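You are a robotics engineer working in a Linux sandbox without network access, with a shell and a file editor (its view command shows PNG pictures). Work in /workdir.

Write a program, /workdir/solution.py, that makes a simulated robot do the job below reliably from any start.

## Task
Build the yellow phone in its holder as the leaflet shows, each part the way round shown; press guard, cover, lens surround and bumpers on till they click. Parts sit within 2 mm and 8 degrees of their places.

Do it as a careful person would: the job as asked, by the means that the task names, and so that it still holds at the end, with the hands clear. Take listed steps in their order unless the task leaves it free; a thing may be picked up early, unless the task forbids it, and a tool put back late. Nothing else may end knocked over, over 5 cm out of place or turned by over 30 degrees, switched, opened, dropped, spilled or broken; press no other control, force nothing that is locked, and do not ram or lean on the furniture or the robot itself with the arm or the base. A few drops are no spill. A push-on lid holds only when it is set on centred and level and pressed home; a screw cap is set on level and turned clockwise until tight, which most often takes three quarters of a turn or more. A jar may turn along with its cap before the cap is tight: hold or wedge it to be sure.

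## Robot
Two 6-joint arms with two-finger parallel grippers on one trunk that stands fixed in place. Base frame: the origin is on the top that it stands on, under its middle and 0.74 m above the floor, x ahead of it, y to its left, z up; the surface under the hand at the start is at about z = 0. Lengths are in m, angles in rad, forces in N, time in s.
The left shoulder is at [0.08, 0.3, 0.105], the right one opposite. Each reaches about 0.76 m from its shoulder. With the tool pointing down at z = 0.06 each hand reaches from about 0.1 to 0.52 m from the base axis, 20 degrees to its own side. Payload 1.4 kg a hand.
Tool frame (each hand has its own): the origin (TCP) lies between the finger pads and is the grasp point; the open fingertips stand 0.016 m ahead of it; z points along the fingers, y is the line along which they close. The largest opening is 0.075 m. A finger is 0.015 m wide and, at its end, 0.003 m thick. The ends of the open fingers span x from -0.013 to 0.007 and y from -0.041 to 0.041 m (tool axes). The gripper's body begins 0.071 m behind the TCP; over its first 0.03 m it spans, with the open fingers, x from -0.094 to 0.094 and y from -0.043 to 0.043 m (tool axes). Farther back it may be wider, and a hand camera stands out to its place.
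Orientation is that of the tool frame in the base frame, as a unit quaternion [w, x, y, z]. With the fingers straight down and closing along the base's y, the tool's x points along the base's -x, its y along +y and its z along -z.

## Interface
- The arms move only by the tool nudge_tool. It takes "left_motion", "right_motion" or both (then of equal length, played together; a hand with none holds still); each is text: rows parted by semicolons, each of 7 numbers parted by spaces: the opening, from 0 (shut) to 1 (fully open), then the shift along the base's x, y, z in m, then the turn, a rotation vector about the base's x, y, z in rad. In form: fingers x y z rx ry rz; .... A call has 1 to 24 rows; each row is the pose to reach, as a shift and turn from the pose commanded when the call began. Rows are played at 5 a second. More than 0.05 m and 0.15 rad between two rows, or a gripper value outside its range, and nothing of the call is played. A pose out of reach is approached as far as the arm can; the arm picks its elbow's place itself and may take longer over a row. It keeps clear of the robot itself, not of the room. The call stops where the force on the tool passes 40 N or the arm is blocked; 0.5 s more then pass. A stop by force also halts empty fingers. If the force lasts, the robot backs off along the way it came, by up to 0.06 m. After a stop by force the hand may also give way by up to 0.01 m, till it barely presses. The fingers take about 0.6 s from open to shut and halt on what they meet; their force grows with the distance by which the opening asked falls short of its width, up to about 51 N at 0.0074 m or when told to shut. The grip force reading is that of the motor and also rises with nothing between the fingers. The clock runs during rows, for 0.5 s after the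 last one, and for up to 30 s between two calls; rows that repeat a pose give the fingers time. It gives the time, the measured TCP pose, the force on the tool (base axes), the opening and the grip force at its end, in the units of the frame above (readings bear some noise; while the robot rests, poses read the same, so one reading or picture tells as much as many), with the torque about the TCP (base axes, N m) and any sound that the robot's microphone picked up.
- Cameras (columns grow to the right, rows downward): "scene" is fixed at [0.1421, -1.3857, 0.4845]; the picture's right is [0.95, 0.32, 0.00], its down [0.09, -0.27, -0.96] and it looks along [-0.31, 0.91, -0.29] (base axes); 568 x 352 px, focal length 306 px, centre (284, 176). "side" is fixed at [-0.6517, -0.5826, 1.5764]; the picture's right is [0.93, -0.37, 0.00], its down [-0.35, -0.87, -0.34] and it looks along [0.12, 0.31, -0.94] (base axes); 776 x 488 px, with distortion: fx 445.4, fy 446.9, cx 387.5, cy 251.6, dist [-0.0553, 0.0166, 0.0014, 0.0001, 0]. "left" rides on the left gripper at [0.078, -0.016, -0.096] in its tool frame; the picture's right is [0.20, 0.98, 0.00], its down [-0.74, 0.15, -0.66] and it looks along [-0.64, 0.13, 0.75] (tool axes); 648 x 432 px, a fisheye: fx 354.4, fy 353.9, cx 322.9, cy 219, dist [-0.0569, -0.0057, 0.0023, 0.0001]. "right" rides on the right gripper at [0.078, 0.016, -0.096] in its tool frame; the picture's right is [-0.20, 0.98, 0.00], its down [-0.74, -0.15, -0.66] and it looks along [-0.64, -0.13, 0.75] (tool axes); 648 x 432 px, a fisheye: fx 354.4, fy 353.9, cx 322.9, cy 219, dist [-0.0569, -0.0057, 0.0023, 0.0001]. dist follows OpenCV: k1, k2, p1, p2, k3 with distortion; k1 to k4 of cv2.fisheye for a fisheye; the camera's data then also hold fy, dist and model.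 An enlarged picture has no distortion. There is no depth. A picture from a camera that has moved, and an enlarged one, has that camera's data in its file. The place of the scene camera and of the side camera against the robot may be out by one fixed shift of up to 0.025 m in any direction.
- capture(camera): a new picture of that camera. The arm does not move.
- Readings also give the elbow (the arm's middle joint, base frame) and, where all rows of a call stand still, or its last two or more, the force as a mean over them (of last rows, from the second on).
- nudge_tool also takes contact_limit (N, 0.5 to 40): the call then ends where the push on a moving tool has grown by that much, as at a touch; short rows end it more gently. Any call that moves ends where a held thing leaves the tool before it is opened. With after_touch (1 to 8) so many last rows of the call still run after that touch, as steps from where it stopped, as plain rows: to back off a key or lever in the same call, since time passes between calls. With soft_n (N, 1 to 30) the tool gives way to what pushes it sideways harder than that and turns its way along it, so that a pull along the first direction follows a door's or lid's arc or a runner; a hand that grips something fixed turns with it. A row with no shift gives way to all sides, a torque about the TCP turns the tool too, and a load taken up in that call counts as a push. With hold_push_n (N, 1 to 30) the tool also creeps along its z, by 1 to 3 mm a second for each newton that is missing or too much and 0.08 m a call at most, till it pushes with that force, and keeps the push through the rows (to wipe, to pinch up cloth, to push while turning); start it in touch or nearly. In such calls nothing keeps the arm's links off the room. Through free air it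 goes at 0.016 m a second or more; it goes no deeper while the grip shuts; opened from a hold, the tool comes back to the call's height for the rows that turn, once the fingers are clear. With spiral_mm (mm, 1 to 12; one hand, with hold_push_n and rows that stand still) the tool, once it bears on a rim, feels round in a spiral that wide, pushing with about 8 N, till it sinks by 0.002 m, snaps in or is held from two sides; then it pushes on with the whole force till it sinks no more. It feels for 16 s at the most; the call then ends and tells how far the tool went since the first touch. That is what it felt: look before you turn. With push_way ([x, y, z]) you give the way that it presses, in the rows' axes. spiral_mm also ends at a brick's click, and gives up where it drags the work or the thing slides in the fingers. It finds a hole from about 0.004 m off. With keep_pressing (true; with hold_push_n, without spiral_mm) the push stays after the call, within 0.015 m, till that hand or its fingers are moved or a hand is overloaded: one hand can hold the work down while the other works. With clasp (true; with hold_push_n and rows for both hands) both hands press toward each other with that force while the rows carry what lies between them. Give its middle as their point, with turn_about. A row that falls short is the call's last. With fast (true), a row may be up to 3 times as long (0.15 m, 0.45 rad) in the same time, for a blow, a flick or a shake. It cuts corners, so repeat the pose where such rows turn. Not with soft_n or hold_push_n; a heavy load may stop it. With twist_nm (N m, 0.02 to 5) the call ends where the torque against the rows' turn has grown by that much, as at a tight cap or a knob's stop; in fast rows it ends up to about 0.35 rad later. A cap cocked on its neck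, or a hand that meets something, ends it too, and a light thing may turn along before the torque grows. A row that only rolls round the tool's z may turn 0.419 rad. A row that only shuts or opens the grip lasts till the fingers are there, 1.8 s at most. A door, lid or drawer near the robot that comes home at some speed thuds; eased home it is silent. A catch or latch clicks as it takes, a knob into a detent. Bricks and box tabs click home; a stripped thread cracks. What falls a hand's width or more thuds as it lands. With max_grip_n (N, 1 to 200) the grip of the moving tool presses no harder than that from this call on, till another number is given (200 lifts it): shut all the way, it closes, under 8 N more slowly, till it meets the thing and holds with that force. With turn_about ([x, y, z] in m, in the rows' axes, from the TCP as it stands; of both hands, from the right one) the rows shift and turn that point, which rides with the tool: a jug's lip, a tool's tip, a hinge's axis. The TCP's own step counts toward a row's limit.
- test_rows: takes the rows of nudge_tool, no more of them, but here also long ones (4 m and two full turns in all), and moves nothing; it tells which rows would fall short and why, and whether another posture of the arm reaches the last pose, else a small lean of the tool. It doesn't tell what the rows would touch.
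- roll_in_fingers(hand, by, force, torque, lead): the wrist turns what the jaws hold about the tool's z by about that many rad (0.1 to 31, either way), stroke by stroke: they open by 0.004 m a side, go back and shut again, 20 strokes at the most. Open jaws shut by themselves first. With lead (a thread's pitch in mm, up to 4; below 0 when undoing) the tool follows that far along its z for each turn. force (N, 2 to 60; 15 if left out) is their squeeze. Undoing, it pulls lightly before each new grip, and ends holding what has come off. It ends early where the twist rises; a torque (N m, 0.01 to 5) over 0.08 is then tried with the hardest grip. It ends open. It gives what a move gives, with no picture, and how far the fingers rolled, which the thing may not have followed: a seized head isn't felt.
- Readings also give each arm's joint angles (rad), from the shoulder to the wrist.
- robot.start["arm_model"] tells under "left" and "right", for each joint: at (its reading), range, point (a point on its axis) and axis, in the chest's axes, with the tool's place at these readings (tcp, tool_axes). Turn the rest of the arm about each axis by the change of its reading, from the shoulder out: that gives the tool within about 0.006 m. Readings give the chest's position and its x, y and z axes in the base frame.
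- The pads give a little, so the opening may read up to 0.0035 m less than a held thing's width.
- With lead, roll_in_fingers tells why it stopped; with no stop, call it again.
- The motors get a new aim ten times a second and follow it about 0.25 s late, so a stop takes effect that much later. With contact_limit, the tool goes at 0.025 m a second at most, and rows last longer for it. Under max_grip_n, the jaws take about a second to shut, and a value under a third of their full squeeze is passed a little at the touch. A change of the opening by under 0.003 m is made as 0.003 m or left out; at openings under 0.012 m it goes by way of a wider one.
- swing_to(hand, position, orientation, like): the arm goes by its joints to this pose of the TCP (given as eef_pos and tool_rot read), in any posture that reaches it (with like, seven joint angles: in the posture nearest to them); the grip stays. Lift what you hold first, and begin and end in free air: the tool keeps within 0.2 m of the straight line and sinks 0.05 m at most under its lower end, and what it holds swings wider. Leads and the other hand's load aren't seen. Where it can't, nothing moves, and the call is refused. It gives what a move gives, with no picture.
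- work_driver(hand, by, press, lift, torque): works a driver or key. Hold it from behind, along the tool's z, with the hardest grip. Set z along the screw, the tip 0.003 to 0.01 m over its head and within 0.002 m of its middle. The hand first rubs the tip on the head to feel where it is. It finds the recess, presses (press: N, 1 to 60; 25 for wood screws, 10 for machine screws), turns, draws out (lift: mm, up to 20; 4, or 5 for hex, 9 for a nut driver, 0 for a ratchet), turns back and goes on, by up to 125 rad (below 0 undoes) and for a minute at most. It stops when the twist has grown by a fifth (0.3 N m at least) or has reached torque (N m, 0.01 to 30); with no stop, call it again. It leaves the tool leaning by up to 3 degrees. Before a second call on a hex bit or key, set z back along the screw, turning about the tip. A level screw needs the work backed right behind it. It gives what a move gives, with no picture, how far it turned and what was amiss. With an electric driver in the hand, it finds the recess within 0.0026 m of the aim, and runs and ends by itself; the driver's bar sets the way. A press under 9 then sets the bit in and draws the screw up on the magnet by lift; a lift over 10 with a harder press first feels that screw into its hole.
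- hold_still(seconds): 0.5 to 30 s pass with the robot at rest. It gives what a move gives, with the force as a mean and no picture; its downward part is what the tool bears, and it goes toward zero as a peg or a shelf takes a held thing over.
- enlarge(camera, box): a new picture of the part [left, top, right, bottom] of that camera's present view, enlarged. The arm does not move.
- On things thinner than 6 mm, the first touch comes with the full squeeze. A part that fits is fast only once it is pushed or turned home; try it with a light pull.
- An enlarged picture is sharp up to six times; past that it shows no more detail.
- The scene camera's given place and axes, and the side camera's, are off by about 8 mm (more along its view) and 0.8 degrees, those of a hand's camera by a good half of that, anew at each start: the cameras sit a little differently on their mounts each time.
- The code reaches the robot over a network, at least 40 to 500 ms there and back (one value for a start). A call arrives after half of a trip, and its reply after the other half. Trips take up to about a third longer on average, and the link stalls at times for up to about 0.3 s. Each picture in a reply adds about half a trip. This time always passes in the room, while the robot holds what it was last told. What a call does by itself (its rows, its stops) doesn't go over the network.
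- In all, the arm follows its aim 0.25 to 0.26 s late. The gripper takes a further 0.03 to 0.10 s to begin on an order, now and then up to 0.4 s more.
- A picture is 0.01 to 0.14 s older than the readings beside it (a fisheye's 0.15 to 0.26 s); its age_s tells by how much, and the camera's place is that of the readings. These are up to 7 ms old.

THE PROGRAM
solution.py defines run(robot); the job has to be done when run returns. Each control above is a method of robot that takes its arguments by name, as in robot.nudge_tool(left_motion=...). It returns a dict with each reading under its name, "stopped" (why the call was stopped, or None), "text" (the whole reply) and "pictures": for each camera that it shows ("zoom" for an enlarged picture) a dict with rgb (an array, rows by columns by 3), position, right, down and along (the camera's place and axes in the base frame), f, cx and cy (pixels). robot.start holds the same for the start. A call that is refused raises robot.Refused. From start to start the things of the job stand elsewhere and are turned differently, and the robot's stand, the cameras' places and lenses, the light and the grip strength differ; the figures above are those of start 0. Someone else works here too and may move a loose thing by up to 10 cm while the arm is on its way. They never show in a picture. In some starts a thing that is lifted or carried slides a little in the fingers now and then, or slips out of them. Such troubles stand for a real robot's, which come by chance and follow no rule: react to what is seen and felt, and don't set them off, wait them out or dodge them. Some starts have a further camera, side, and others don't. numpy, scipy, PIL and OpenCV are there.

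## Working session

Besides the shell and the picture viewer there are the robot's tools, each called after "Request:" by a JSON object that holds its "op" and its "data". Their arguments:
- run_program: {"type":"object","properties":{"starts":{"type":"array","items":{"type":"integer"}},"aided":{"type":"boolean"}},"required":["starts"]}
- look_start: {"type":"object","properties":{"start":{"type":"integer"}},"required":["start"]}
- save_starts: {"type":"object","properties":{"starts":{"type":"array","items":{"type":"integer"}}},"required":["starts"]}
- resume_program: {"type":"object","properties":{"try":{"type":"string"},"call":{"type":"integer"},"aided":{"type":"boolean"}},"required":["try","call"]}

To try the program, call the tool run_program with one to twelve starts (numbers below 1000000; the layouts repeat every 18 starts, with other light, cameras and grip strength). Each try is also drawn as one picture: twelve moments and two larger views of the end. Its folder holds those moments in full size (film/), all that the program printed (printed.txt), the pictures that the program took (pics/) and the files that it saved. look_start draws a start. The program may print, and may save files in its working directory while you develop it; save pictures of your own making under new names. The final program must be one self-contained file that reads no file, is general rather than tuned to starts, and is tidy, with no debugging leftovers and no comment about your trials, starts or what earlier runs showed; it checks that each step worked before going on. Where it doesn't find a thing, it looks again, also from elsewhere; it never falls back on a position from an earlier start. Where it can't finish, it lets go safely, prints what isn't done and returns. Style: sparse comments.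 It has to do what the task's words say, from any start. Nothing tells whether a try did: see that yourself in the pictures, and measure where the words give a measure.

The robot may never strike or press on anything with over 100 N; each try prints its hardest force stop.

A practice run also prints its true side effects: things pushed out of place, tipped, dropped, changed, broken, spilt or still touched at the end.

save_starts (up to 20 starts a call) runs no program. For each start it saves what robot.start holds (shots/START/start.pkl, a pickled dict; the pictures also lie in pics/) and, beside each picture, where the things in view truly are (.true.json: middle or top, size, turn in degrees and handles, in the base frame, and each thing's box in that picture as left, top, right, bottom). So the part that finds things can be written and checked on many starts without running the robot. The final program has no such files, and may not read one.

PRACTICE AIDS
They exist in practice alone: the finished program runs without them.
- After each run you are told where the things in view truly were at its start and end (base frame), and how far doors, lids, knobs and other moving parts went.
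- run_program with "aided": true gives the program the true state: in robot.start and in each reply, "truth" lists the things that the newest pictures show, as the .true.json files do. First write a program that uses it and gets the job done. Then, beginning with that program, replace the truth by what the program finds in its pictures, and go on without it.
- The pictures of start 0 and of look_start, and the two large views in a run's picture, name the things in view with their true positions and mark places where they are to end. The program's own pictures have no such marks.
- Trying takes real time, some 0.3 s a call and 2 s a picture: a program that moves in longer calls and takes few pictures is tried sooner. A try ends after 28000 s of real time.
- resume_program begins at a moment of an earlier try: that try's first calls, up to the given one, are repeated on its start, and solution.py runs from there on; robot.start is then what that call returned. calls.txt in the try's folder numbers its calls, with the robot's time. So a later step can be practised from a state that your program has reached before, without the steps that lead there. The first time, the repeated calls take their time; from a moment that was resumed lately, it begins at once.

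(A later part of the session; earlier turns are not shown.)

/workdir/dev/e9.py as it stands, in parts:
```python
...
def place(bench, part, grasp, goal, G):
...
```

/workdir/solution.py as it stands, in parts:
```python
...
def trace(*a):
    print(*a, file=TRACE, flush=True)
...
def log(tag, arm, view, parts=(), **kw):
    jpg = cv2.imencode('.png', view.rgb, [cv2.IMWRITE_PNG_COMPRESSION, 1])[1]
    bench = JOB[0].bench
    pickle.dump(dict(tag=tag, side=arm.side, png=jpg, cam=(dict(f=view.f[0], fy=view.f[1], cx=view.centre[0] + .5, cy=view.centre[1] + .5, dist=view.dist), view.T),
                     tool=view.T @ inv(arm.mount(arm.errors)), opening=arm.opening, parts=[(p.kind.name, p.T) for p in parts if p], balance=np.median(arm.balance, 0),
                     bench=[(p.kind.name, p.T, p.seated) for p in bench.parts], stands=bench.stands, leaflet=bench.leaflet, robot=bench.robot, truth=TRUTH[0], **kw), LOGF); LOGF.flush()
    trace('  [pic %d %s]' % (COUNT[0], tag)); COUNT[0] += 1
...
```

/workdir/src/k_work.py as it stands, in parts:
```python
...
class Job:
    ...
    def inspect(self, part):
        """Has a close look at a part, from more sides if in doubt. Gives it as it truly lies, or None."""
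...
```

```bash
cd /workdir && ls && cat build.sh && wc -l src/* && cat src/k_work.py
```

```text
__pycache__
build.sh
dev
lib.py
pics
runs
shots
solution.py
src
start0
truth_all.txt
#!/bin/bash
# ./build.sh                -> final solution.py (lines tagged #DBG removed)
# ./build.sh dev/common.py  -> solution.py with tracing
cd /workdir; cat src/*.py | grep -v '#DBG' > lib.py
if [ $# -eq 0 ]; then cp lib.py solution.py; else cat src/*.py "$@" > solution.py; fi
python3 -m py_compile solution.py && wc -l solution.py
   117 src/a_geometry.py
   142 src/b_shapes.py
   117 src/c_view.py
   102 src/d_rig.py
   333 src/e_arm.py
    79 src/f_locate.py
    82 src/g_parts.py
   163 src/h_bench.py
   424 src/i_sight.py
   278 src/j_plan.py
   598 src/k_work.py
  2435 total


PATIENCE = 1800  # Seconds for one part.


class Job:
    """Both arms and what they know of the bench."""

    def __init__(self, robot):
        self.bench = Bench()
        self.arms = [Arm(robot, side, self.bench.fixed) for side in ('left', 'right')]
        self.refuted, self.refusal, self.deadline, self.overturned = [], robot.Refused, np.inf, False

    @property
    def clock(self):
        return max(arm.reply['clock'] for arm in self.arms)

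    @property
    def clicked(self):
        return any(arm.clicked for arm in self.arms)

    def go(self, arm, T, grip=None):
        """Rises, crosses over and comes down to T, with the other arm out of the way."""
        for other in self.arms:
            if other is not arm:
                park(other)
        step = gap(T, arm.tool)
        if norm(step[:2]) > 6 or norm(step[3:]) > 0.1:
            if arm.tool[2, 3] < CRUISE - 3:
                arm.rise(CRUISE - arm.tool[2, 3])
            if grip is not None and grip < arm.grip:
                arm.fingers(grip)
            arm.travel(shifted(T, max(CRUISE - T[2, 3], 0) * Z), grip, rest=0)
        if not arm.line(T, grip, pace=10, rest=1):
            arm.bar(T)

    def nearest(self, point):
        return sorted(self.arms, key=lambda arm: norm(point - arm.shoulder) + 60 * arm.parked)

    def face(self, point, height, rolls, arms=None):
        """Brings a hand to look at a point; gives its arm, or None."""
        for arm in arms or self.nearest(point):
            for T in facing(arm, point, height, rolls):
                try:
                    self.go(arm, T, OPEN)
                    return arm
                except Trouble:
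                    continue
        return None

    def look(self, arm, point, radius, rough, *without):
        """An enlarged view round a point. What it shows of the phone or the mat corrects the hand's pose."""
        view = arm.look(point, radius)
        others = self.bench.solids(point, 2 * radius, *without)
        if arm.load:
            others += placed(arm.load.part.kind.shape.solids, arm.tool @ arm.load.hold)
        covered = any(part.seated and part.kind is COVER for part in self.bench.parts)
        doubt, reaches = ([3, 3, 2.5] + [0.5 * DEG] * 3, (7, 4, 2, 1, 0.5)) if rough else (
            [1, 1, 1] + [0.2 * DEG] * 3, (2, 1, 0.5))
        trust = (1, 0, 0) if OUTER.covers(point[None])[0] and radius < 100 else (1, 0.3, 0.6)
        fit = arm.fit_rig(view, doubt, reaches, trust, covered, others)
        trace('  rig %.2f' % fit.support, fit.count, gap(fit.T, arm.tool)[:3], gap(fit.T, arm.tool)[3:] / DEG, 'sd', np.sqrt(np.diag(fit.covariance))[:3])  #DBG
        arm.height_known = fit.count > 30 and fit.support > 0.4 and fit.covariance[2, 2] < 0.25
        if fit.count > 30 and fit.support > 0.4:
            if rough and fit.count > 80 and len(arm.sightings) < 30:
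                arm.note_sighting(fit)
            arm.local = gap(fit.T, arm.true_pose(arm.q, arm.errors))
        view.T = arm.camera
        return view

    def scan(self, point, roll, arms=None):
        """A view from high up of what lies round a point, with its arm; or None."""
        rolls = (roll, 0.7 * roll, 0) if roll else (0, 1.3, -1.3)
        if arm := self.face(point, 150, rolls, arms):
            view = self.look(arm, point, 110, True)
            log('tile', arm, view, P=point)  #DBG
            return view, arm
        return None

    def is_new(self, part):
        return self.bench.lacks(part.kind) and not part.among(self.refuted) and not any(
            part.overlaps(other) for other in self.bench.parts)

    def survey(self):
        """Finds the phone with both hands, then the leaflet and the parts."""
        for arm, other in zip(self.arms, self.arms[::-1]):
            park(other)
            settle_in(arm)
        self.bench.add_robot(*(arm.shoulder for arm in self.arms))
        scans = []
        for arm in self.arms[::-1]:
            for point, roll in tiles(arm, self.bench.robot):
                if not any(norm(point - seen) < 1 for _, _, seen in scans) and (scan := self.scan(point, roll, [arm])):
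                    scans.append((*scan, point))
        foot = find_leaflet([view for view, _, _ in scans])
        trace('leaflet', foot is not None and foot[:2, 3])  #DBG
        if foot is not None:
            self.bench.add_leaflet(foot)
        for thorough in (False, True):
            kinds = [kind for kind in KINDS if self.bench.lacks(kind)]
            for part in by_worth(part for view, arm, point in scans if kinds
                                 for part in sift(Sight(view, arm, self.bench), kinds, point, (340, 340), thorough)):
                if (thorough or part.sure) and self.is_new(part):
                    self.bench.add(part)
                    trace('  adopt', describe(part))  #DBG

    def leads(self, kind, near, shift):
        """Likely finds of a part, first round a point and then all over the bench; the doubtful ones last."""
        near = np.r_[near[:2], MAT_TOP]
        around = [(near, 0)] + [(near + turn(Z * a * DEG) @ X * 60, roll)
                                for a, roll in ((0, 1.3), (90, -1.3), (180, 1.3), (270, -1.3))]
        everywhere = sorted((tile for arm in self.arms for tile in tiles(arm, self.bench.robot)),
                            key=lambda tile: norm(tile[0] - near))
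        doubtful = []
        for stops in (around, everywhere):
            for point, roll in stops:
                if scan := self.scan(point + shift, roll):
                    sight = Sight(*scan, self.bench)
                    found = by_worth(sift(sight, [kind], point + shift, (340, 340), True) + [
                        part for part in sight.traced(kind, point) if part.support > 0.6 and part.share > -0.3])
                    trace('  leads', [describe(part) for part in found[:3]])  #DBG
                    doubtful += found
                    yield from (part for part in found if part.sure)
            fresh = (part for part in by_worth(doubtful) if self.is_new(part))
            yield from islice(fresh, 2 if stops is around else 5)

    def search(self, kind, near):
        for shift in (0 * X, 30 * X + 45 * Y, 30 * X - 45 * Y):
            for lead in self.leads(kind, near, shift):
                if self.is_new(lead) and (part := self.inspect(lead)):
                    return part
            if self.clock > self.deadline:
                break
            self.refuted.clear()
            # It may have been taken for another part.
            for other in list(self.bench.parts):
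                if other in self.bench.parts and not other.seated and self.bench.lacks(kind) and mistakable(kind, other.kind):
                    self.inspect(other)
            if not self.bench.lacks(kind):
                raise Trouble(f'the {kind.name} was taken for another part')
        raise Lost(f'the {kind.name} was not found')

    def inspect(self, part):
        """Has a close look at a part, from more sides if in doubt. Gives it as it truly lies, or None."""
        kind, point = part.kind, part.middle
        self.bench.parts = [known for known in self.bench.parts if known is not part]
        rivals = [other for other in KINDS if mistakable(kind, other) and (
            self.bench.lacks(other) or any(known.kind is other and not known.sure for known in self.bench.parts))]
        sights, guesses, best = [], [], None
        for rolls in ((0, 0.7, -0.7), (1.3, 1.8, 0.7), (-1.3, -1.8, -0.7)):
            if arm := self.face(point, 55, rolls):
                sights.append(Sight(self.look(arm, point, max(60, kind.radius + 20), True), arm, self.bench))
                guesses += sights[-1].examine(rivals, part)[:6]
                best = next(iter(by_worth(agreed(sights, guesses) if sights[1:] else guesses)), None)
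                trace('  inspect', describe(best))  #DBG
                log('inspect', arm, sights[-1].view, parts=[best])  #DBG
                if plain(best, sights) if best and best.worth > 0 else sights[1:]:
                    break
        if best:
            best.T = true_way_up(best, sights)
            ground = self.bench.relief().at(apply(best.T, best.kind.shape.faces[:, :3]))
            rest = levelled(best, ground.max())
            if np.ptp(ground) < 0.1 and (abs(gap(rest.T, best.T)[2:5]) < (1.5, 2.5 * DEG, 2.5 * DEG)).all():
                best.T = rest.T
        if best and self.credible(best):
            if not self.bench.lacks(best.kind):
                self.bench.parts.remove(min(self.bench.loose(best.kind), key=lambda known: known.worth))
            self.bench.add(best)
            if best.kind is kind:
                return best
        self.refuted.append(part)
        return None

    def credible(self, part):
        """On the phone a part's colours may not stand out, so its outline will do till the fingers find otherwise."""
        outlined = lies_at(part, nearest_place(part)) or part.support > 0.55 and part.on_phone
        return part.support > 0.4 and (part.share > min(0, 1 - 1.5 * part.support) or (
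            outlined and part.share > -0.45 and part.worth > 0 and not part.among(self.refuted)))

    def refute(self, part):
        self.bench.parts.remove(part)
        self.refuted.append(part)

    def feel_ground(self, arm, T):
        """Learns the hand's height by touching what lies under the open fingers at T."""
        relief, tips = self.bench.relief(), hand_points(arm.opening - 0.6, arm.opening, 0)
        for depth in range(5, 14, 4):
            arm.line(shifted(T, (relief.lift(T, tips) - depth) * Z), pace=2, rest=1)
            if arm.read[2, 3] - arm.aim[2, 3] > 3:
                trace('  ground', relief.lift(arm.tool, tips))  #DBG
                arm.local[2] += np.clip(relief.lift(arm.tool, tips), -4, 4)
                return

    def track(self, arm, move, rough):
        """Finds the part anew from the hand that is about to take it."""
        part = move.part
        sight = Sight(self.look(arm, part.middle, max(60, part.kind.radius + 15), rough, part), arm, self.bench, [part])
        shift, spin = (3, 4) if rough else (1.5, 2)
        doubt = doubt_in(pose(), (shift, shift, 0.05), (0.1, 0.1, spin)) if part.flat else doubt_in(
            pose(), (shift, shift, 0.5), [spin] * 3)
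        seen = sight.follow(part, 2 * shift, doubt)
        trace('  track', describe(seen), gap(seen.T, part.T)[:3], gap(seen.T, part.T)[3:] / DEG)  #DBG
        log('track', arm, sight.view, parts=[seen])  #DBG
        if seen.support < 0.35 or seen.share < -0.55 or seen.T[:3, 2] @ part.T[:3, 2] < 0.7:
            arm.barred.append(part.T @ inv(move.hold))
            raise Trouble(f'the {part.kind.name} is not as it was')
        part.T = seen.T
        return part.T @ inv(move.hold)

    def pick(self, move):
        arm, part = move.arm, move.part
        tool = part.T @ inv(move.hold)
        up = unit(Z - tool[:3, 1] * tool[2, 1])
        self.go(arm, shifted(tool, 18 * up), move.opening)
        tool, between = self.track(arm, move, True), False
        for _ in range(5):
            if not between:
                arm.line(shifted(tool, (part.kind.size[2] + 5) * up), pace=4)
                arm.settle(shifted(tool, (part.kind.size[2] + 5) * up), 1)
                tool = self.track(arm, move, False)
                if not arm.line(tool, pace=3):
                    arm.bar(tool)
                if part.flat and not arm.height_known and part.bottom < 1:
                    self.feel_ground(arm, tool)
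            between = arm.settle(tool, 0.6, 0.35, min(2 + (move.opening - move.width) / 4, 4))
            tool = self.track(arm, move, False)
            miss = gap(tool, arm.tool)[:3] @ tool[:3, :3]
            trace('  miss', miss)  #DBG
            if (abs(miss) < (1.2, 1, 0.6 if part.kind.chunky else 0.45)).all():
                break
        # Rubber is met gently, lest it shoot out of the fingers.
        grip, force = (7, 5) if part.kind is BUMPER else (0, 18)
        arm.fingers(grip, max_grip_n=force)
        arm.fingers(0)
        trace('  held', arm.opening, move.width)  #DBG
        if not -(6.5 if part.kind is BUMPER else 2.2) < arm.opening - move.width < 1.2:
            arm.barred.append(tool)
            if arm.opening < 1 and part.share < 0:
                self.refute(part)
            elif arm.opening > 1:
                arm.fingers(move.opening, max_grip_n=200)
            raise Trouble(f'the fingers did not get hold of the {part.kind.name}')
        # The pads have centred the part and squared it to themselves.
        hold = inv(arm.tool) @ part.T
        way = hold[:3, :3] @ move.hold[1, :3]
        hold = shifted(hold, spin=np.cross(way, Y) * (Z + X if part.kind.symmetry else X))
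        move.hold = shifted(hold, -apply(hold, part.kind.body.z[1] / 2 * Z)[1] * Y)
        arm.load = move
        self.bench.parts.remove(part)
        arm.rise(8, pace=4)

    def shove(self, part, planner):
        """Pushes a part along the ground with one finger, if there is a way to."""
        arm = min(self.arms, key=lambda arm: norm(part.middle - arm.shoulder))
        park(arm)
        for (start, end), opening in planner.shoves(arm, part)[:100]:
            inward = unit((arm.shoulder - start[:3, 3]) * (1, 1, 0))
            above = shifted(start, CRUISE * Z)
            if arm.allows(shifted(np.array([shifted(above, -70 * inward), above, start, end]), 3 * inward), opening):
                break
        else:
            return False
        trace('===== shove', arm.side, start[:3, 3], end[:3, 3], start[:3, 2], opening)  #DBG
        move = Move(arm, part, inv(start) @ part.T, 0, opening, None, 0)
        self.go(arm, shifted(start, 20 * Z), opening)
        off = gap(self.track(arm, move, True), start)[:3] * (1, 1, 0)
        arm.settle(shifted(start, off + (part.kind.size[2] + 5) * Z), 1)
        self.feel_ground(arm, shifted(start, off))
        arm.line(shifted(start, off + 0.5 * Z), pace=3, rest=1)
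        arm.line(shifted(end, off + 0.5 * Z), pace=4, rest=1)
        part.T = shifted(part.T, end[:3, 3] - start[:3, 3])
        arm.line(shifted(arm.tool, 3 * unit(start[:3, 3] - end[:3, 3])), pace=4)
        arm.rise(15, pace=5)
        return True

    def drag(self, part, angle):
< truncated lines 308-326 >
...iew, prior, rough):
        """The hold as the view shows it."""
        part, tool = Part(move.part.kind, arm.tool @ move.hold), arm.tool
        sight = Sight(view, arm, self.bench)
        if rough:
            seen = sight.follow(part, 4, doubt_in(tool, (1.5, 0.3, 1.5), (0.5, 6, 0.7)), tool[:3, 1])
            slide = gap(seen.T, part.T)
            if norm(slide[:3]) > 1.2 or norm(slide[3:]) > 3 * DEG:
                prior = inv(tool) @ seen.T
            trace('  slide', describe(seen), slide[:3], slide[3:] / DEG)  #DBG
            part = seen
        seen = sight.judge(part.kind, part.T, doubt_in(tool, (0.4, 0.25, 0.25), (0.3, 0.6, 0.6)), (1, 0.6, 0.4), tool @ prior)
        if seen.support < 0.65:
            slid = sight.follow(seen, 3, doubt_in(tool, (1.5, 0.4, 1), (3, 6, 2)), tool[:3, 1])
            if slid.support > max(seen.support + 0.15, 0.55):
                trace('  slide', describe(slid), gap(slid.T, seen.T)[:3], gap(slid.T, seen.T)[3:] / DEG)  #DBG
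                seen, prior = slid, inv(tool) @ slid.T
        move.hold = inv(tool) @ seen.T
        trace('  in hand', describe(seen), gap(move.hold, prior)[:3], gap(move.hold, prior)[3:] / DEG)  #DBG
        log('in hand', arm, view, parts=[seen])  #DBG
        return prior

    def let_go(self, arm):
        """Opens just enough. Fingers that jam on something would lift it, so they try again higher up."""
        move, opening = arm.load, min(arm.load.width + 2.6, OPEN)
        for _ in range(4):
            move.part.T, arm.load = arm.tool @ move.hold, None
            arm.fingers(opening, max_grip_n=200)
            arm.fingers(opening)
            if arm.opening > opening - 0.8:
                break
            trace('  JAMMED', arm.opening, opening)  #DBG
            arm.fingers(0)
            arm.rise(2, pace=1)
        self.bench.parts.append(move.part)
        arm.rise(14, pace=3)

    def stage(self, move):
        """Sets the held part down on the mat; a flat one that is held on edge is left to fall over."""
        arm, relief = move.arm, self.bench.relief()
        if not move.part.kind.chunky and abs(move.goal[2, 2]) < 0.5:
            self.go(arm, shifted(move.goal @ inv(move.hold), (move.clear(relief) + 7) * Z))
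            self.let_go(arm)
            move.part.T, self.overturned = levelled(Part(move.part.kind, move.goal), MAT_TOP).T, False
            return
        self.go(arm, shifted(move.goal @ inv(move.hold), 10 * Z))
        view = self.look(arm, arm.tool[:3, 3], 65, True)
        self.in_hand(arm, move, view, move.hold, True)
        goal = move.goal if tilt_of(move.goal @ inv(move.hold)) > 139 * DEG else arm.tool @ move.hold
        tool = goal @ inv(move.hold)
        points = np.vstack([move.outline, hand_points(move.width, move.width + 3, 0)])
        tool = shifted(tool, relief.lift(tool, points) * Z)
        arm.settle(shifted(tool, 2 * Z), 1)
        arm.line(shifted(tool, -1.2 * Z), pace=1, rest=1)
        self.let_go(arm)

    def line_up(self, move, prior, height, rough=False):
        """Looks at the held part and gives its miss from the pose at that height over its goal."""
        arm, goal = move.arm, move.goal
        view = self.look(arm, goal[:3, 3] + 5 * Z, view_radius(move.part.kind, goal), rough)
        prior[:] = self.in_hand(arm, move, view, prior, rough)
        miss = gap(shifted(goal, height * Z), arm.tool @ move.hold)
        trace('  miss', miss[:3], miss[3:] / DEG)  #DBG
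        return norm(miss[:2]) + abs(miss[5]) * move.part.kind.radius / 2, -miss[2]

    def insert(self, move):
        """Lines the held part up over its place, and lowers it in or lets it drop the last bit."""
        arm, kind, relief, prior = move.arm, move.part.kind, self.bench.relief(), move.hold.copy()

        def at(height):
            return shifted(move.goal @ inv(move.hold), height * Z)

        high = max(kind.mouth, move.clear(relief)) + 2.5
        self.go(arm, at(high + 3))
        self.line_up(move, prior, high + 3, True)
        caught = True
        for k in range(7):
            low = max(kind.mouth, move.drop(relief)) + 0.8
            if caught and high > low + 3:
                for _ in range(3):
                    arm.settle(at(high), 0.5)
                    if self.line_up(move, prior, high)[0] < 0.6:
                        break
                arm.line(at(low), pace=2)
            arm.settle(at(low), 0.35, 0.45)
            aside, above = self.line_up(move, prior, low)
            caught = above > 1.3
            trace('  down %.1f/%.1f/%.1f' % (high, low, above))  #DBG
            if aside < 0.36 + 0.07 * k and above < 0.7 + 0.1 * k:
                break
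        drop = move.drop(relief)
        trace('  drop', drop, 'mouth', kind.mouth)  #DBG
        if drop < kind.mouth - 0.5:
            arm.circle(at(drop - 1.5), np.r_[0, 1, 2, 2.5, np.linspace(3, 0, 12)], 0.15)
            if drop > 0.5:
                arm.circle(at(drop + 0.3), np.linspace(2, 0, 8))
        self.let_go(arm)

    def touch(self, arm, top, height):
        """Comes down lightly on something; if the hand strays on the way, again with that made up for."""
        aim = top
        for k in range(3):
            if k:
                trace('  STRAY', gap(arm.tool, top)[:2])  #DBG
                aim = shifted(aim, 0.8 * gap(top, arm.tool)[:3] * (1, 1, 0))
                arm.rise(height + 4, pace=4)
            arm.settle(shifted(aim, height * Z), 0.7)
            arm.line(shifted(aim, -5 * Z), pace=2, rest=1)
            if norm(gap(top, arm.tool)[:2]) < 2.2:
                break

    def push(self, arm, top, most):
        """Presses ever harder, keeping the hand from tipping, till it clicks."""
        lean = np.zeros(3)
        for depth in range(13, 100, 7):
            if self.clicked or arm.force[2] > most or not arm.line(shifted(top, -depth * Z, lean), pace=3, rest=1):
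                break
            lean += gap(top, arm.tool)[3:]
        arm.line(shifted(top, -4 * Z), pace=8, rest=1)
        # If the hand has flown up, an overload made the robot take its measured pose for the commanded one.
        if arm.tool[2, 3] > top[2, 3] + 15:
            arm.aim = arm.read

    def seat(self, part, unseen=False):
        """Presses a part home, rubbing it about if it sits too high, and checks that it is in."""
        kind, goal = part.kind, nearest_place(part)
        point, radius = goal[:3, 3] + 3 * Z, view_radius(part.kind, goal)
        part.T = goal
        options = [(*pressing_pose(arm, part, self.bench.relief(), self.bench.relief(part)), arm) for arm in self.arms]
        _, top, opening, arm = min(options, key=lambda option: option[0])
        if top is None:
            raise Trouble(f'no way to press the {kind.name}')
        if arm.parked:
            self.go(arm, shifted(top, 20 * Z), OPEN)
        for rub in (0, 4, 6):
            sight = Sight(self.look(arm, point, radius, not arm.local.any(), part), arm, self.bench, [part])
            seen = sight.follow(Part(kind, shifted(goal, kind.clicks * Z)), 3, doubt_in(goal, (1.5, 1.5, 0.7), (4, 4, 4)))
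            shows = seen.support >= 0.3 and seen.share >= -0.6 and lies_at(seen, goal)
            off = gap(seen.T, goal) * shows
            trace('  left', describe(seen), off[:3], off[3:] / DEG)  #DBG
            log('left', arm, sight.view, parts=[seen])  #DBG
            if not (shows or unseen):
                break
            # Only when upside down do these lie low without a click.
            if rub and kind in TWO_FACED and off[2] < 0.6:
                self.overturned = True
                break
            self.go(arm, shifted(top, 9 * Z), opening)
            self.look(arm, point, radius, True)
            if not kind.clicks and (unseen or seen.worth < -200):
                rub = max(rub, 4)
            if rub:
                self.touch(arm, shifted(top, off[:3] * (1, 1, 0)), 5 + kind.clicks)
                arm.circle(shifted(top, -3 * Z), np.r_[0, 1, 2, 3, [rub] * 6, np.linspace(rub, 0, 12)], 0)
                arm.rise(8, pace=4)
            self.touch(arm, top, 3 + kind.clicks)
            if kind.clicks:
                self.push(arm, top, kind.push)
                part.seated = self.clicked
                trace('  pressed', rub, '0', self.clicked, arm.side)  #DBG
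            else:
                self.look(arm, point, radius, False)
                heights = heights_over(part, arm.tool)
                level = shows and off[2] < 2 and norm(off[3:5]) < 5.5 * DEG
                part.seated = level and heights.min() < 0.75 + 0.04 * rub and heights.max() > -1.1
                trace('  pressed', rub, 'high %.2f %.2f' % (heights.min(), heights.max()), gap(arm.tool, top)[:2])  #DBG
            arm.rise(16, pace=5)
            if part.seated:
                return
            arm.fingers(OPEN)
            if not kind.clicks and heights.max() < -1.4:
                self.refute(part)
                raise Trouble(f'the {kind.name} is not where it seemed to be')
        part.T = seen.T if seen.support > 0.3 else goal
        raise Trouble(f'the {kind.name} did not go home')

    def put_down(self, move):
        """Sets the held part down on the mat, or else back where it was; failing that, lets go of it."""
        arm, part = move.arm, move.part
        spot = min(free_spots([arm], part.kind, self.bench.relief()), key=lambda spot: norm(spot - arm.tool[:3, 3]))
        for goal in [pose(spot + 5 * Z, T[:3, :3]) for T in (arm.tool @ move.hold, part.T)] + [part.T]:
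            try:
                move.goal = goal
                return self.stage(move)
            except Trouble:
                if not arm.load:
                    raise
        self.let_go(arm)

    def free_hands(self):
        """Sets down what a hand still holds, and lifts it clear."""
        for arm in self.arms:
            if arm.load:
                self.put_down(arm.load)
            elif not arm.parked and arm.tool[2, 3] < CRUISE - 3:
                arm.fingers(max(arm.grip, min(arm.opening + 4, OPEN)) if arm.opening > 3 else arm.grip, max_grip_n=200)
                arm.rise(CRUISE - arm.tool[2, 3], pace=6)

    def install(self, kind, place):
        near, coaxed, felt, angle, stuck, shoved = place[:3, 3], False, 0, 0, 0, []
        for arm in self.arms:
            arm.clicked, arm.barred = False, []
        self.deadline, self.overturned = self.clock + PATIENCE, False
        for _ in range(36):
            if self.clock > self.deadline:
                break
            try:
                self.free_hands()
                last = min(self.bench.loose(kind), key=lambda part: norm(part.middle - place[:3, 3]), default=None)
                near = last.middle if last else near
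                part = last and self.inspect(last)
                if last and not (part or kind.clicks) and felt < 2 and norm((near - place[:3, 3])[:2]) < 8:
                    # Askew in its place it is hard to make out, but a finger will tell whether it is there.
                    part, coaxed, felt = Part(kind, place), True, felt + 1
                    self.bench.parts.append(part)
                    trace('===== feel')  #DBG
                    return self.seat(part, unseen=True)
                part = part or self.search(kind, near)
                if self.overturned:
                    part.T = kind.twins(part.T)[0]
                planner = Planner(self.arms, self.bench, part, place)
                move = planner.plan(part)
                if lies_at(part, place) and not (move and coaxed):
                    coaxed = True
                    return self.seat(part)
                if not move:
                    stuck += 1
                    move = stuck % 3 and planner.pinch(part)
                if not move:
                    for arm in self.arms:
                        arm.barred.clear()
                    in_vain = part.on_phone and sum(norm(part.middle - spot) < 3 for spot in shoved)
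                    if in_vain > 5:
                        break
                    shoved.append(part.middle)
                    if in_vain % 3 or not self.shove(part, planner):
                        self.drag(part, angle)
                        angle += 2.4
                    continue
                trace('=====', kind.name, move.arm.side, 'final' if move.final else 'relay', 'cost %.1f' % move.cost, 'hold', move.hold[:3, 3], 'tilts', 180 - tilt_of(part.T @ inv(move.hold)) / DEG, 180 - tilt_of(move.goal @ inv(move.hold)) / DEG, move.width, move.opening, move.goal[:3, 3])  #DBG
                self.pick(move)
                self.arms[0].clicked = self.arms[1].clicked = coaxed = False
                felt = 0
                if not move.final:
                    self.stage(move)
                    continue
                self.insert(move)
                coaxed = True
                return self.seat(part)
            except Slipped as trouble:
                print(f'{kind.name}: it slipped out of the fingers')
                trace('!!! slipped')  #DBG
                fallen = trouble.args[0]
                fallen.T = shifted(fallen.T, self.bench.relief().lift(fallen.T, kind.hull) * Z)
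                self.bench.parts.append(fallen)
            except (Trouble, self.refusal) as trouble:
                print(f'{kind.name}: {trouble}')
                trace('!!!', trouble)  #DBG
        raise Lost(f'the {kind.name} is not in its place')


def mistakable(kind, other):
    return 0.6 < other.radius / kind.radius < 1.6


def nearest_place(part):
    """Of the poses that are right for a part, the one nearest to its own."""
    places = [T for place in part.kind.places for T in part.kind.alike(place)]
    return min(places, key=lambda T: norm(gap(T, part.T) * (1, 1, 1, 10, 10, 10)))


def lies_at(part, place):
    """Whether a part is so near its place that a finger can coax it in."""
    offs = gap(part.kind.alike(place), part.T)
    return norm(offs[0, :2]) < 5 and norm(offs[:, 3:]).min() < 25 * DEG


def heights_over(part, tool):
    """How far the shut fingers stand over a part, were they a little off to this side or that."""
    relief = Relief()
    relief.add(part)
    return -relief.lift(shifted(tool, 0.7 * np.array([X, Y, -X, -Y])), hand_points(-0.6, 0, 0))


def view_radius(kind, goal):
    """Wide enough to show the part and the nearer end of the phone."""
    return max(45, kind.radius + 15, 92 - abs(goal[1, 3]))


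def run(robot):
    job = Job(robot)
    steps = [(kind, place) for kind in KINDS for place in kind.places]
    try:
        job.survey()
        while steps:
            job.install(*steps[0])
            steps.pop(0)
    except (Trouble, Lost, robot.Refused) as trouble:
        print(f'Gave up: {trouble}. Not built in:', ', '.join(kind.name for kind, _ in steps))
    for step in (job.free_hands, *(partial(park, arm) for arm in job.arms)):
        try:
            step()
        except (Trouble, robot.Refused) as trouble:
            print(trouble)
```

```bash
cd /workdir && python3 - <<'E'
p='src/k_work.py'
s=open(p).read()
s=s.replace("""        near, coaxed, felt, angle, stuck, shoved = place[:3, 3], False, 0, 0, 0, []
""","""        near, sighted, coaxed, felt, angle, stuck, shoved = place[:3, 3], False, False, 0, 0, 0, []
""")
s=s.replace("""                near = last.middle if last else near
                part = last and self.inspect(last)
                if last and not (part or kind.clicks) and felt < 2""","""                if last:
                    near, sighted = last.middle, True
                part = last and self.inspect(last)
                if sighted and not (part or kind.clicks) and felt < 2""")
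open(p,'w').write(s)
E
grep -n "sighted" src/k_work.py; ./build.sh dev/common.py dev/s259.py dev/e51.py
```

```text
494:        near, sighted, coaxed, felt, angle, stuck, shoved = place[:3, 3], False, False, 0, 0, 0, []
505:                    near, sighted = last.middle, True
507:                if sighted and not (part or kind.clicks) and felt < 2 and norm((near - place[:3, 3])[:2]) < 8:
2530 solution.py
```

Request:
{"op": "resume_program", "data": {"try": "051_start259", "call": 552, "aided": true}}

```text
start 259: the program ran to its end; ended at 1587 s after 197 calls; force stops 0; side effects: none; picture: runs/056_start259/film.png
truly, at the start (base frame, m): large camera module middle [0.457, 0.186, 0.013], turned 172.0 degrees; selfie camera module middle [0.434, 0.091, 0.012], turned -7.0 degrees; vibration motor middle [0.291, 0.072, 0.012], turned -98.0 degrees; black loudspeaker middle [0.411, -0.102, 0.013], turned 129.0 degrees; green port board middle [0.365, -0.08, 0.018], turned -90.0 degrees; green logic board middle [0.45, 0.225, 0.018], turned -90.0 degrees; orange-banded battery middle [0.465, -0.05, 0.013], turned -90.0 degrees; white board guard middle [0.45, 0.295, 0.018], turned -90.0 degrees; ribbed back cover middle [0.48, 0.09, 0.019], turned -90.0 degrees; silver lens surround middle [0.465, -0.125, 0.018], turned -90.0 degrees; orange corner bumper middle [0.327, -0.071, 0.012], turned 14.0 degrees; orange corner bumper middle [0.311, -0.113, 0.012], turned -95.0 degrees; orange corner bumper middle [0.312, -0.24, 0.003], turned -75.0 degrees; yellow polishing cloth middle [0.458, -0.339, 0.016], its own corners [[0.453, -0.342, 0.001], [0.412, -0.431, 0.002], [0.473, -0.447, 0.009], [0.538, -0.222, 0.003]], 36% lying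 open; yellow phone frame middle [0.37, 0.09, 0.016], turned -90.0 degrees; blue work board middle [0.38, 0.09, 0.009], turned -90.0 degrees
truly, at the end (base frame, m): large camera module middle [0.377, 0.147, 0.017], turned 0.0 degrees; blue camera module middle [0.361, 0.146, 0.017], turned 0.0 degrees; selfie camera module middle [0.392, 0.146, 0.016], turned -90.0 degrees; red earpiece middle [0.347, 0.147, 0.016], turned -89.0 degrees; vibration motor middle [0.292, 0.072, 0.012], turned -97.0 degrees; black loudspeaker middle [0.388, 0.035, 0.017], turned 90.0 degrees; green port board middle [0.369, 0.037, 0.015], turned -90.0 degrees; green logic board middle [0.369, 0.124, 0.015], turned -90.0 degrees; orange-banded battery middle [0.465, -0.05, 0.013], turned -90.0 degrees; white board guard middle [0.45, 0.295, 0.018], turned -90.0 degrees; ribbed back cover middle [0.48, 0.09, 0.019], turned -90.0 degrees; orange corner bumper middle [0.327, -0.071, 0.012], turned 14.0 degrees; orange corner bumper middle [0.311, -0.113, 0.012], turned -95.0 degrees; yellow polishing cloth middle [0.458, -0.339, 0.016], its own corners [[0.453, -0.342, 0.001], [0.412, -0.431, 0.002], [0.473, -0.447, 0.009], [0.538, -0.222, 0.003]], 36% lying open; purple screen cloth middle [0.467, 0.558, 0.014], its own corners [[0.36, 0.602, 0.009], [0.376, 0.579, 0.001], [0.546, 0.534, 0.001], [0.541, 0.64, 0.001]], 36% lying open; yellow phone frame middle [0.37, 0.09, 0.016], turned -90.0 degrees
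loudspeaker: the loudspeaker is not as it was
DONE
```

```bash
cd /workdir && rm -rf /tmp/src_1105 && cp -r src /tmp/src_1105 && ./build.sh && cp solution.py /tmp/solution_057.py && grep -c "DBG\|trace(\|log(" solution.py; grep -n "trace(\|[^.a-z]log(\|open(\|truth" solution.py; python3 -m pyflakes solution.py 2>/dev/null | head
```

```text
2402 solution.py
6
```

```bash
cd /workdir && grep -n "DBG\|trace(\|log(" solution.py
```

```text
1156:    return np.float32(np.log(np.linalg.det(root))) - 4.5 * np.log1p(cv2.transform(far * far, np.ones((1, 3)) / 6))
1171:    light = np.log(g / np.where(table, 1.19, 1)).astype(np.float32)
1175:    logs = np.log(rgb * gains * (120 / np.exp(light))[..., None] + 8) - np.float32(np.log(128))
1340:        on, beside = np.log(sample(self.view.smooth(0.7), self.view.project(apply(T, points))) + 10).mean(1)
1396:        logs = np.log(colours + 20)
1530:        light = np.log(colours[..., 0] + 10)
```

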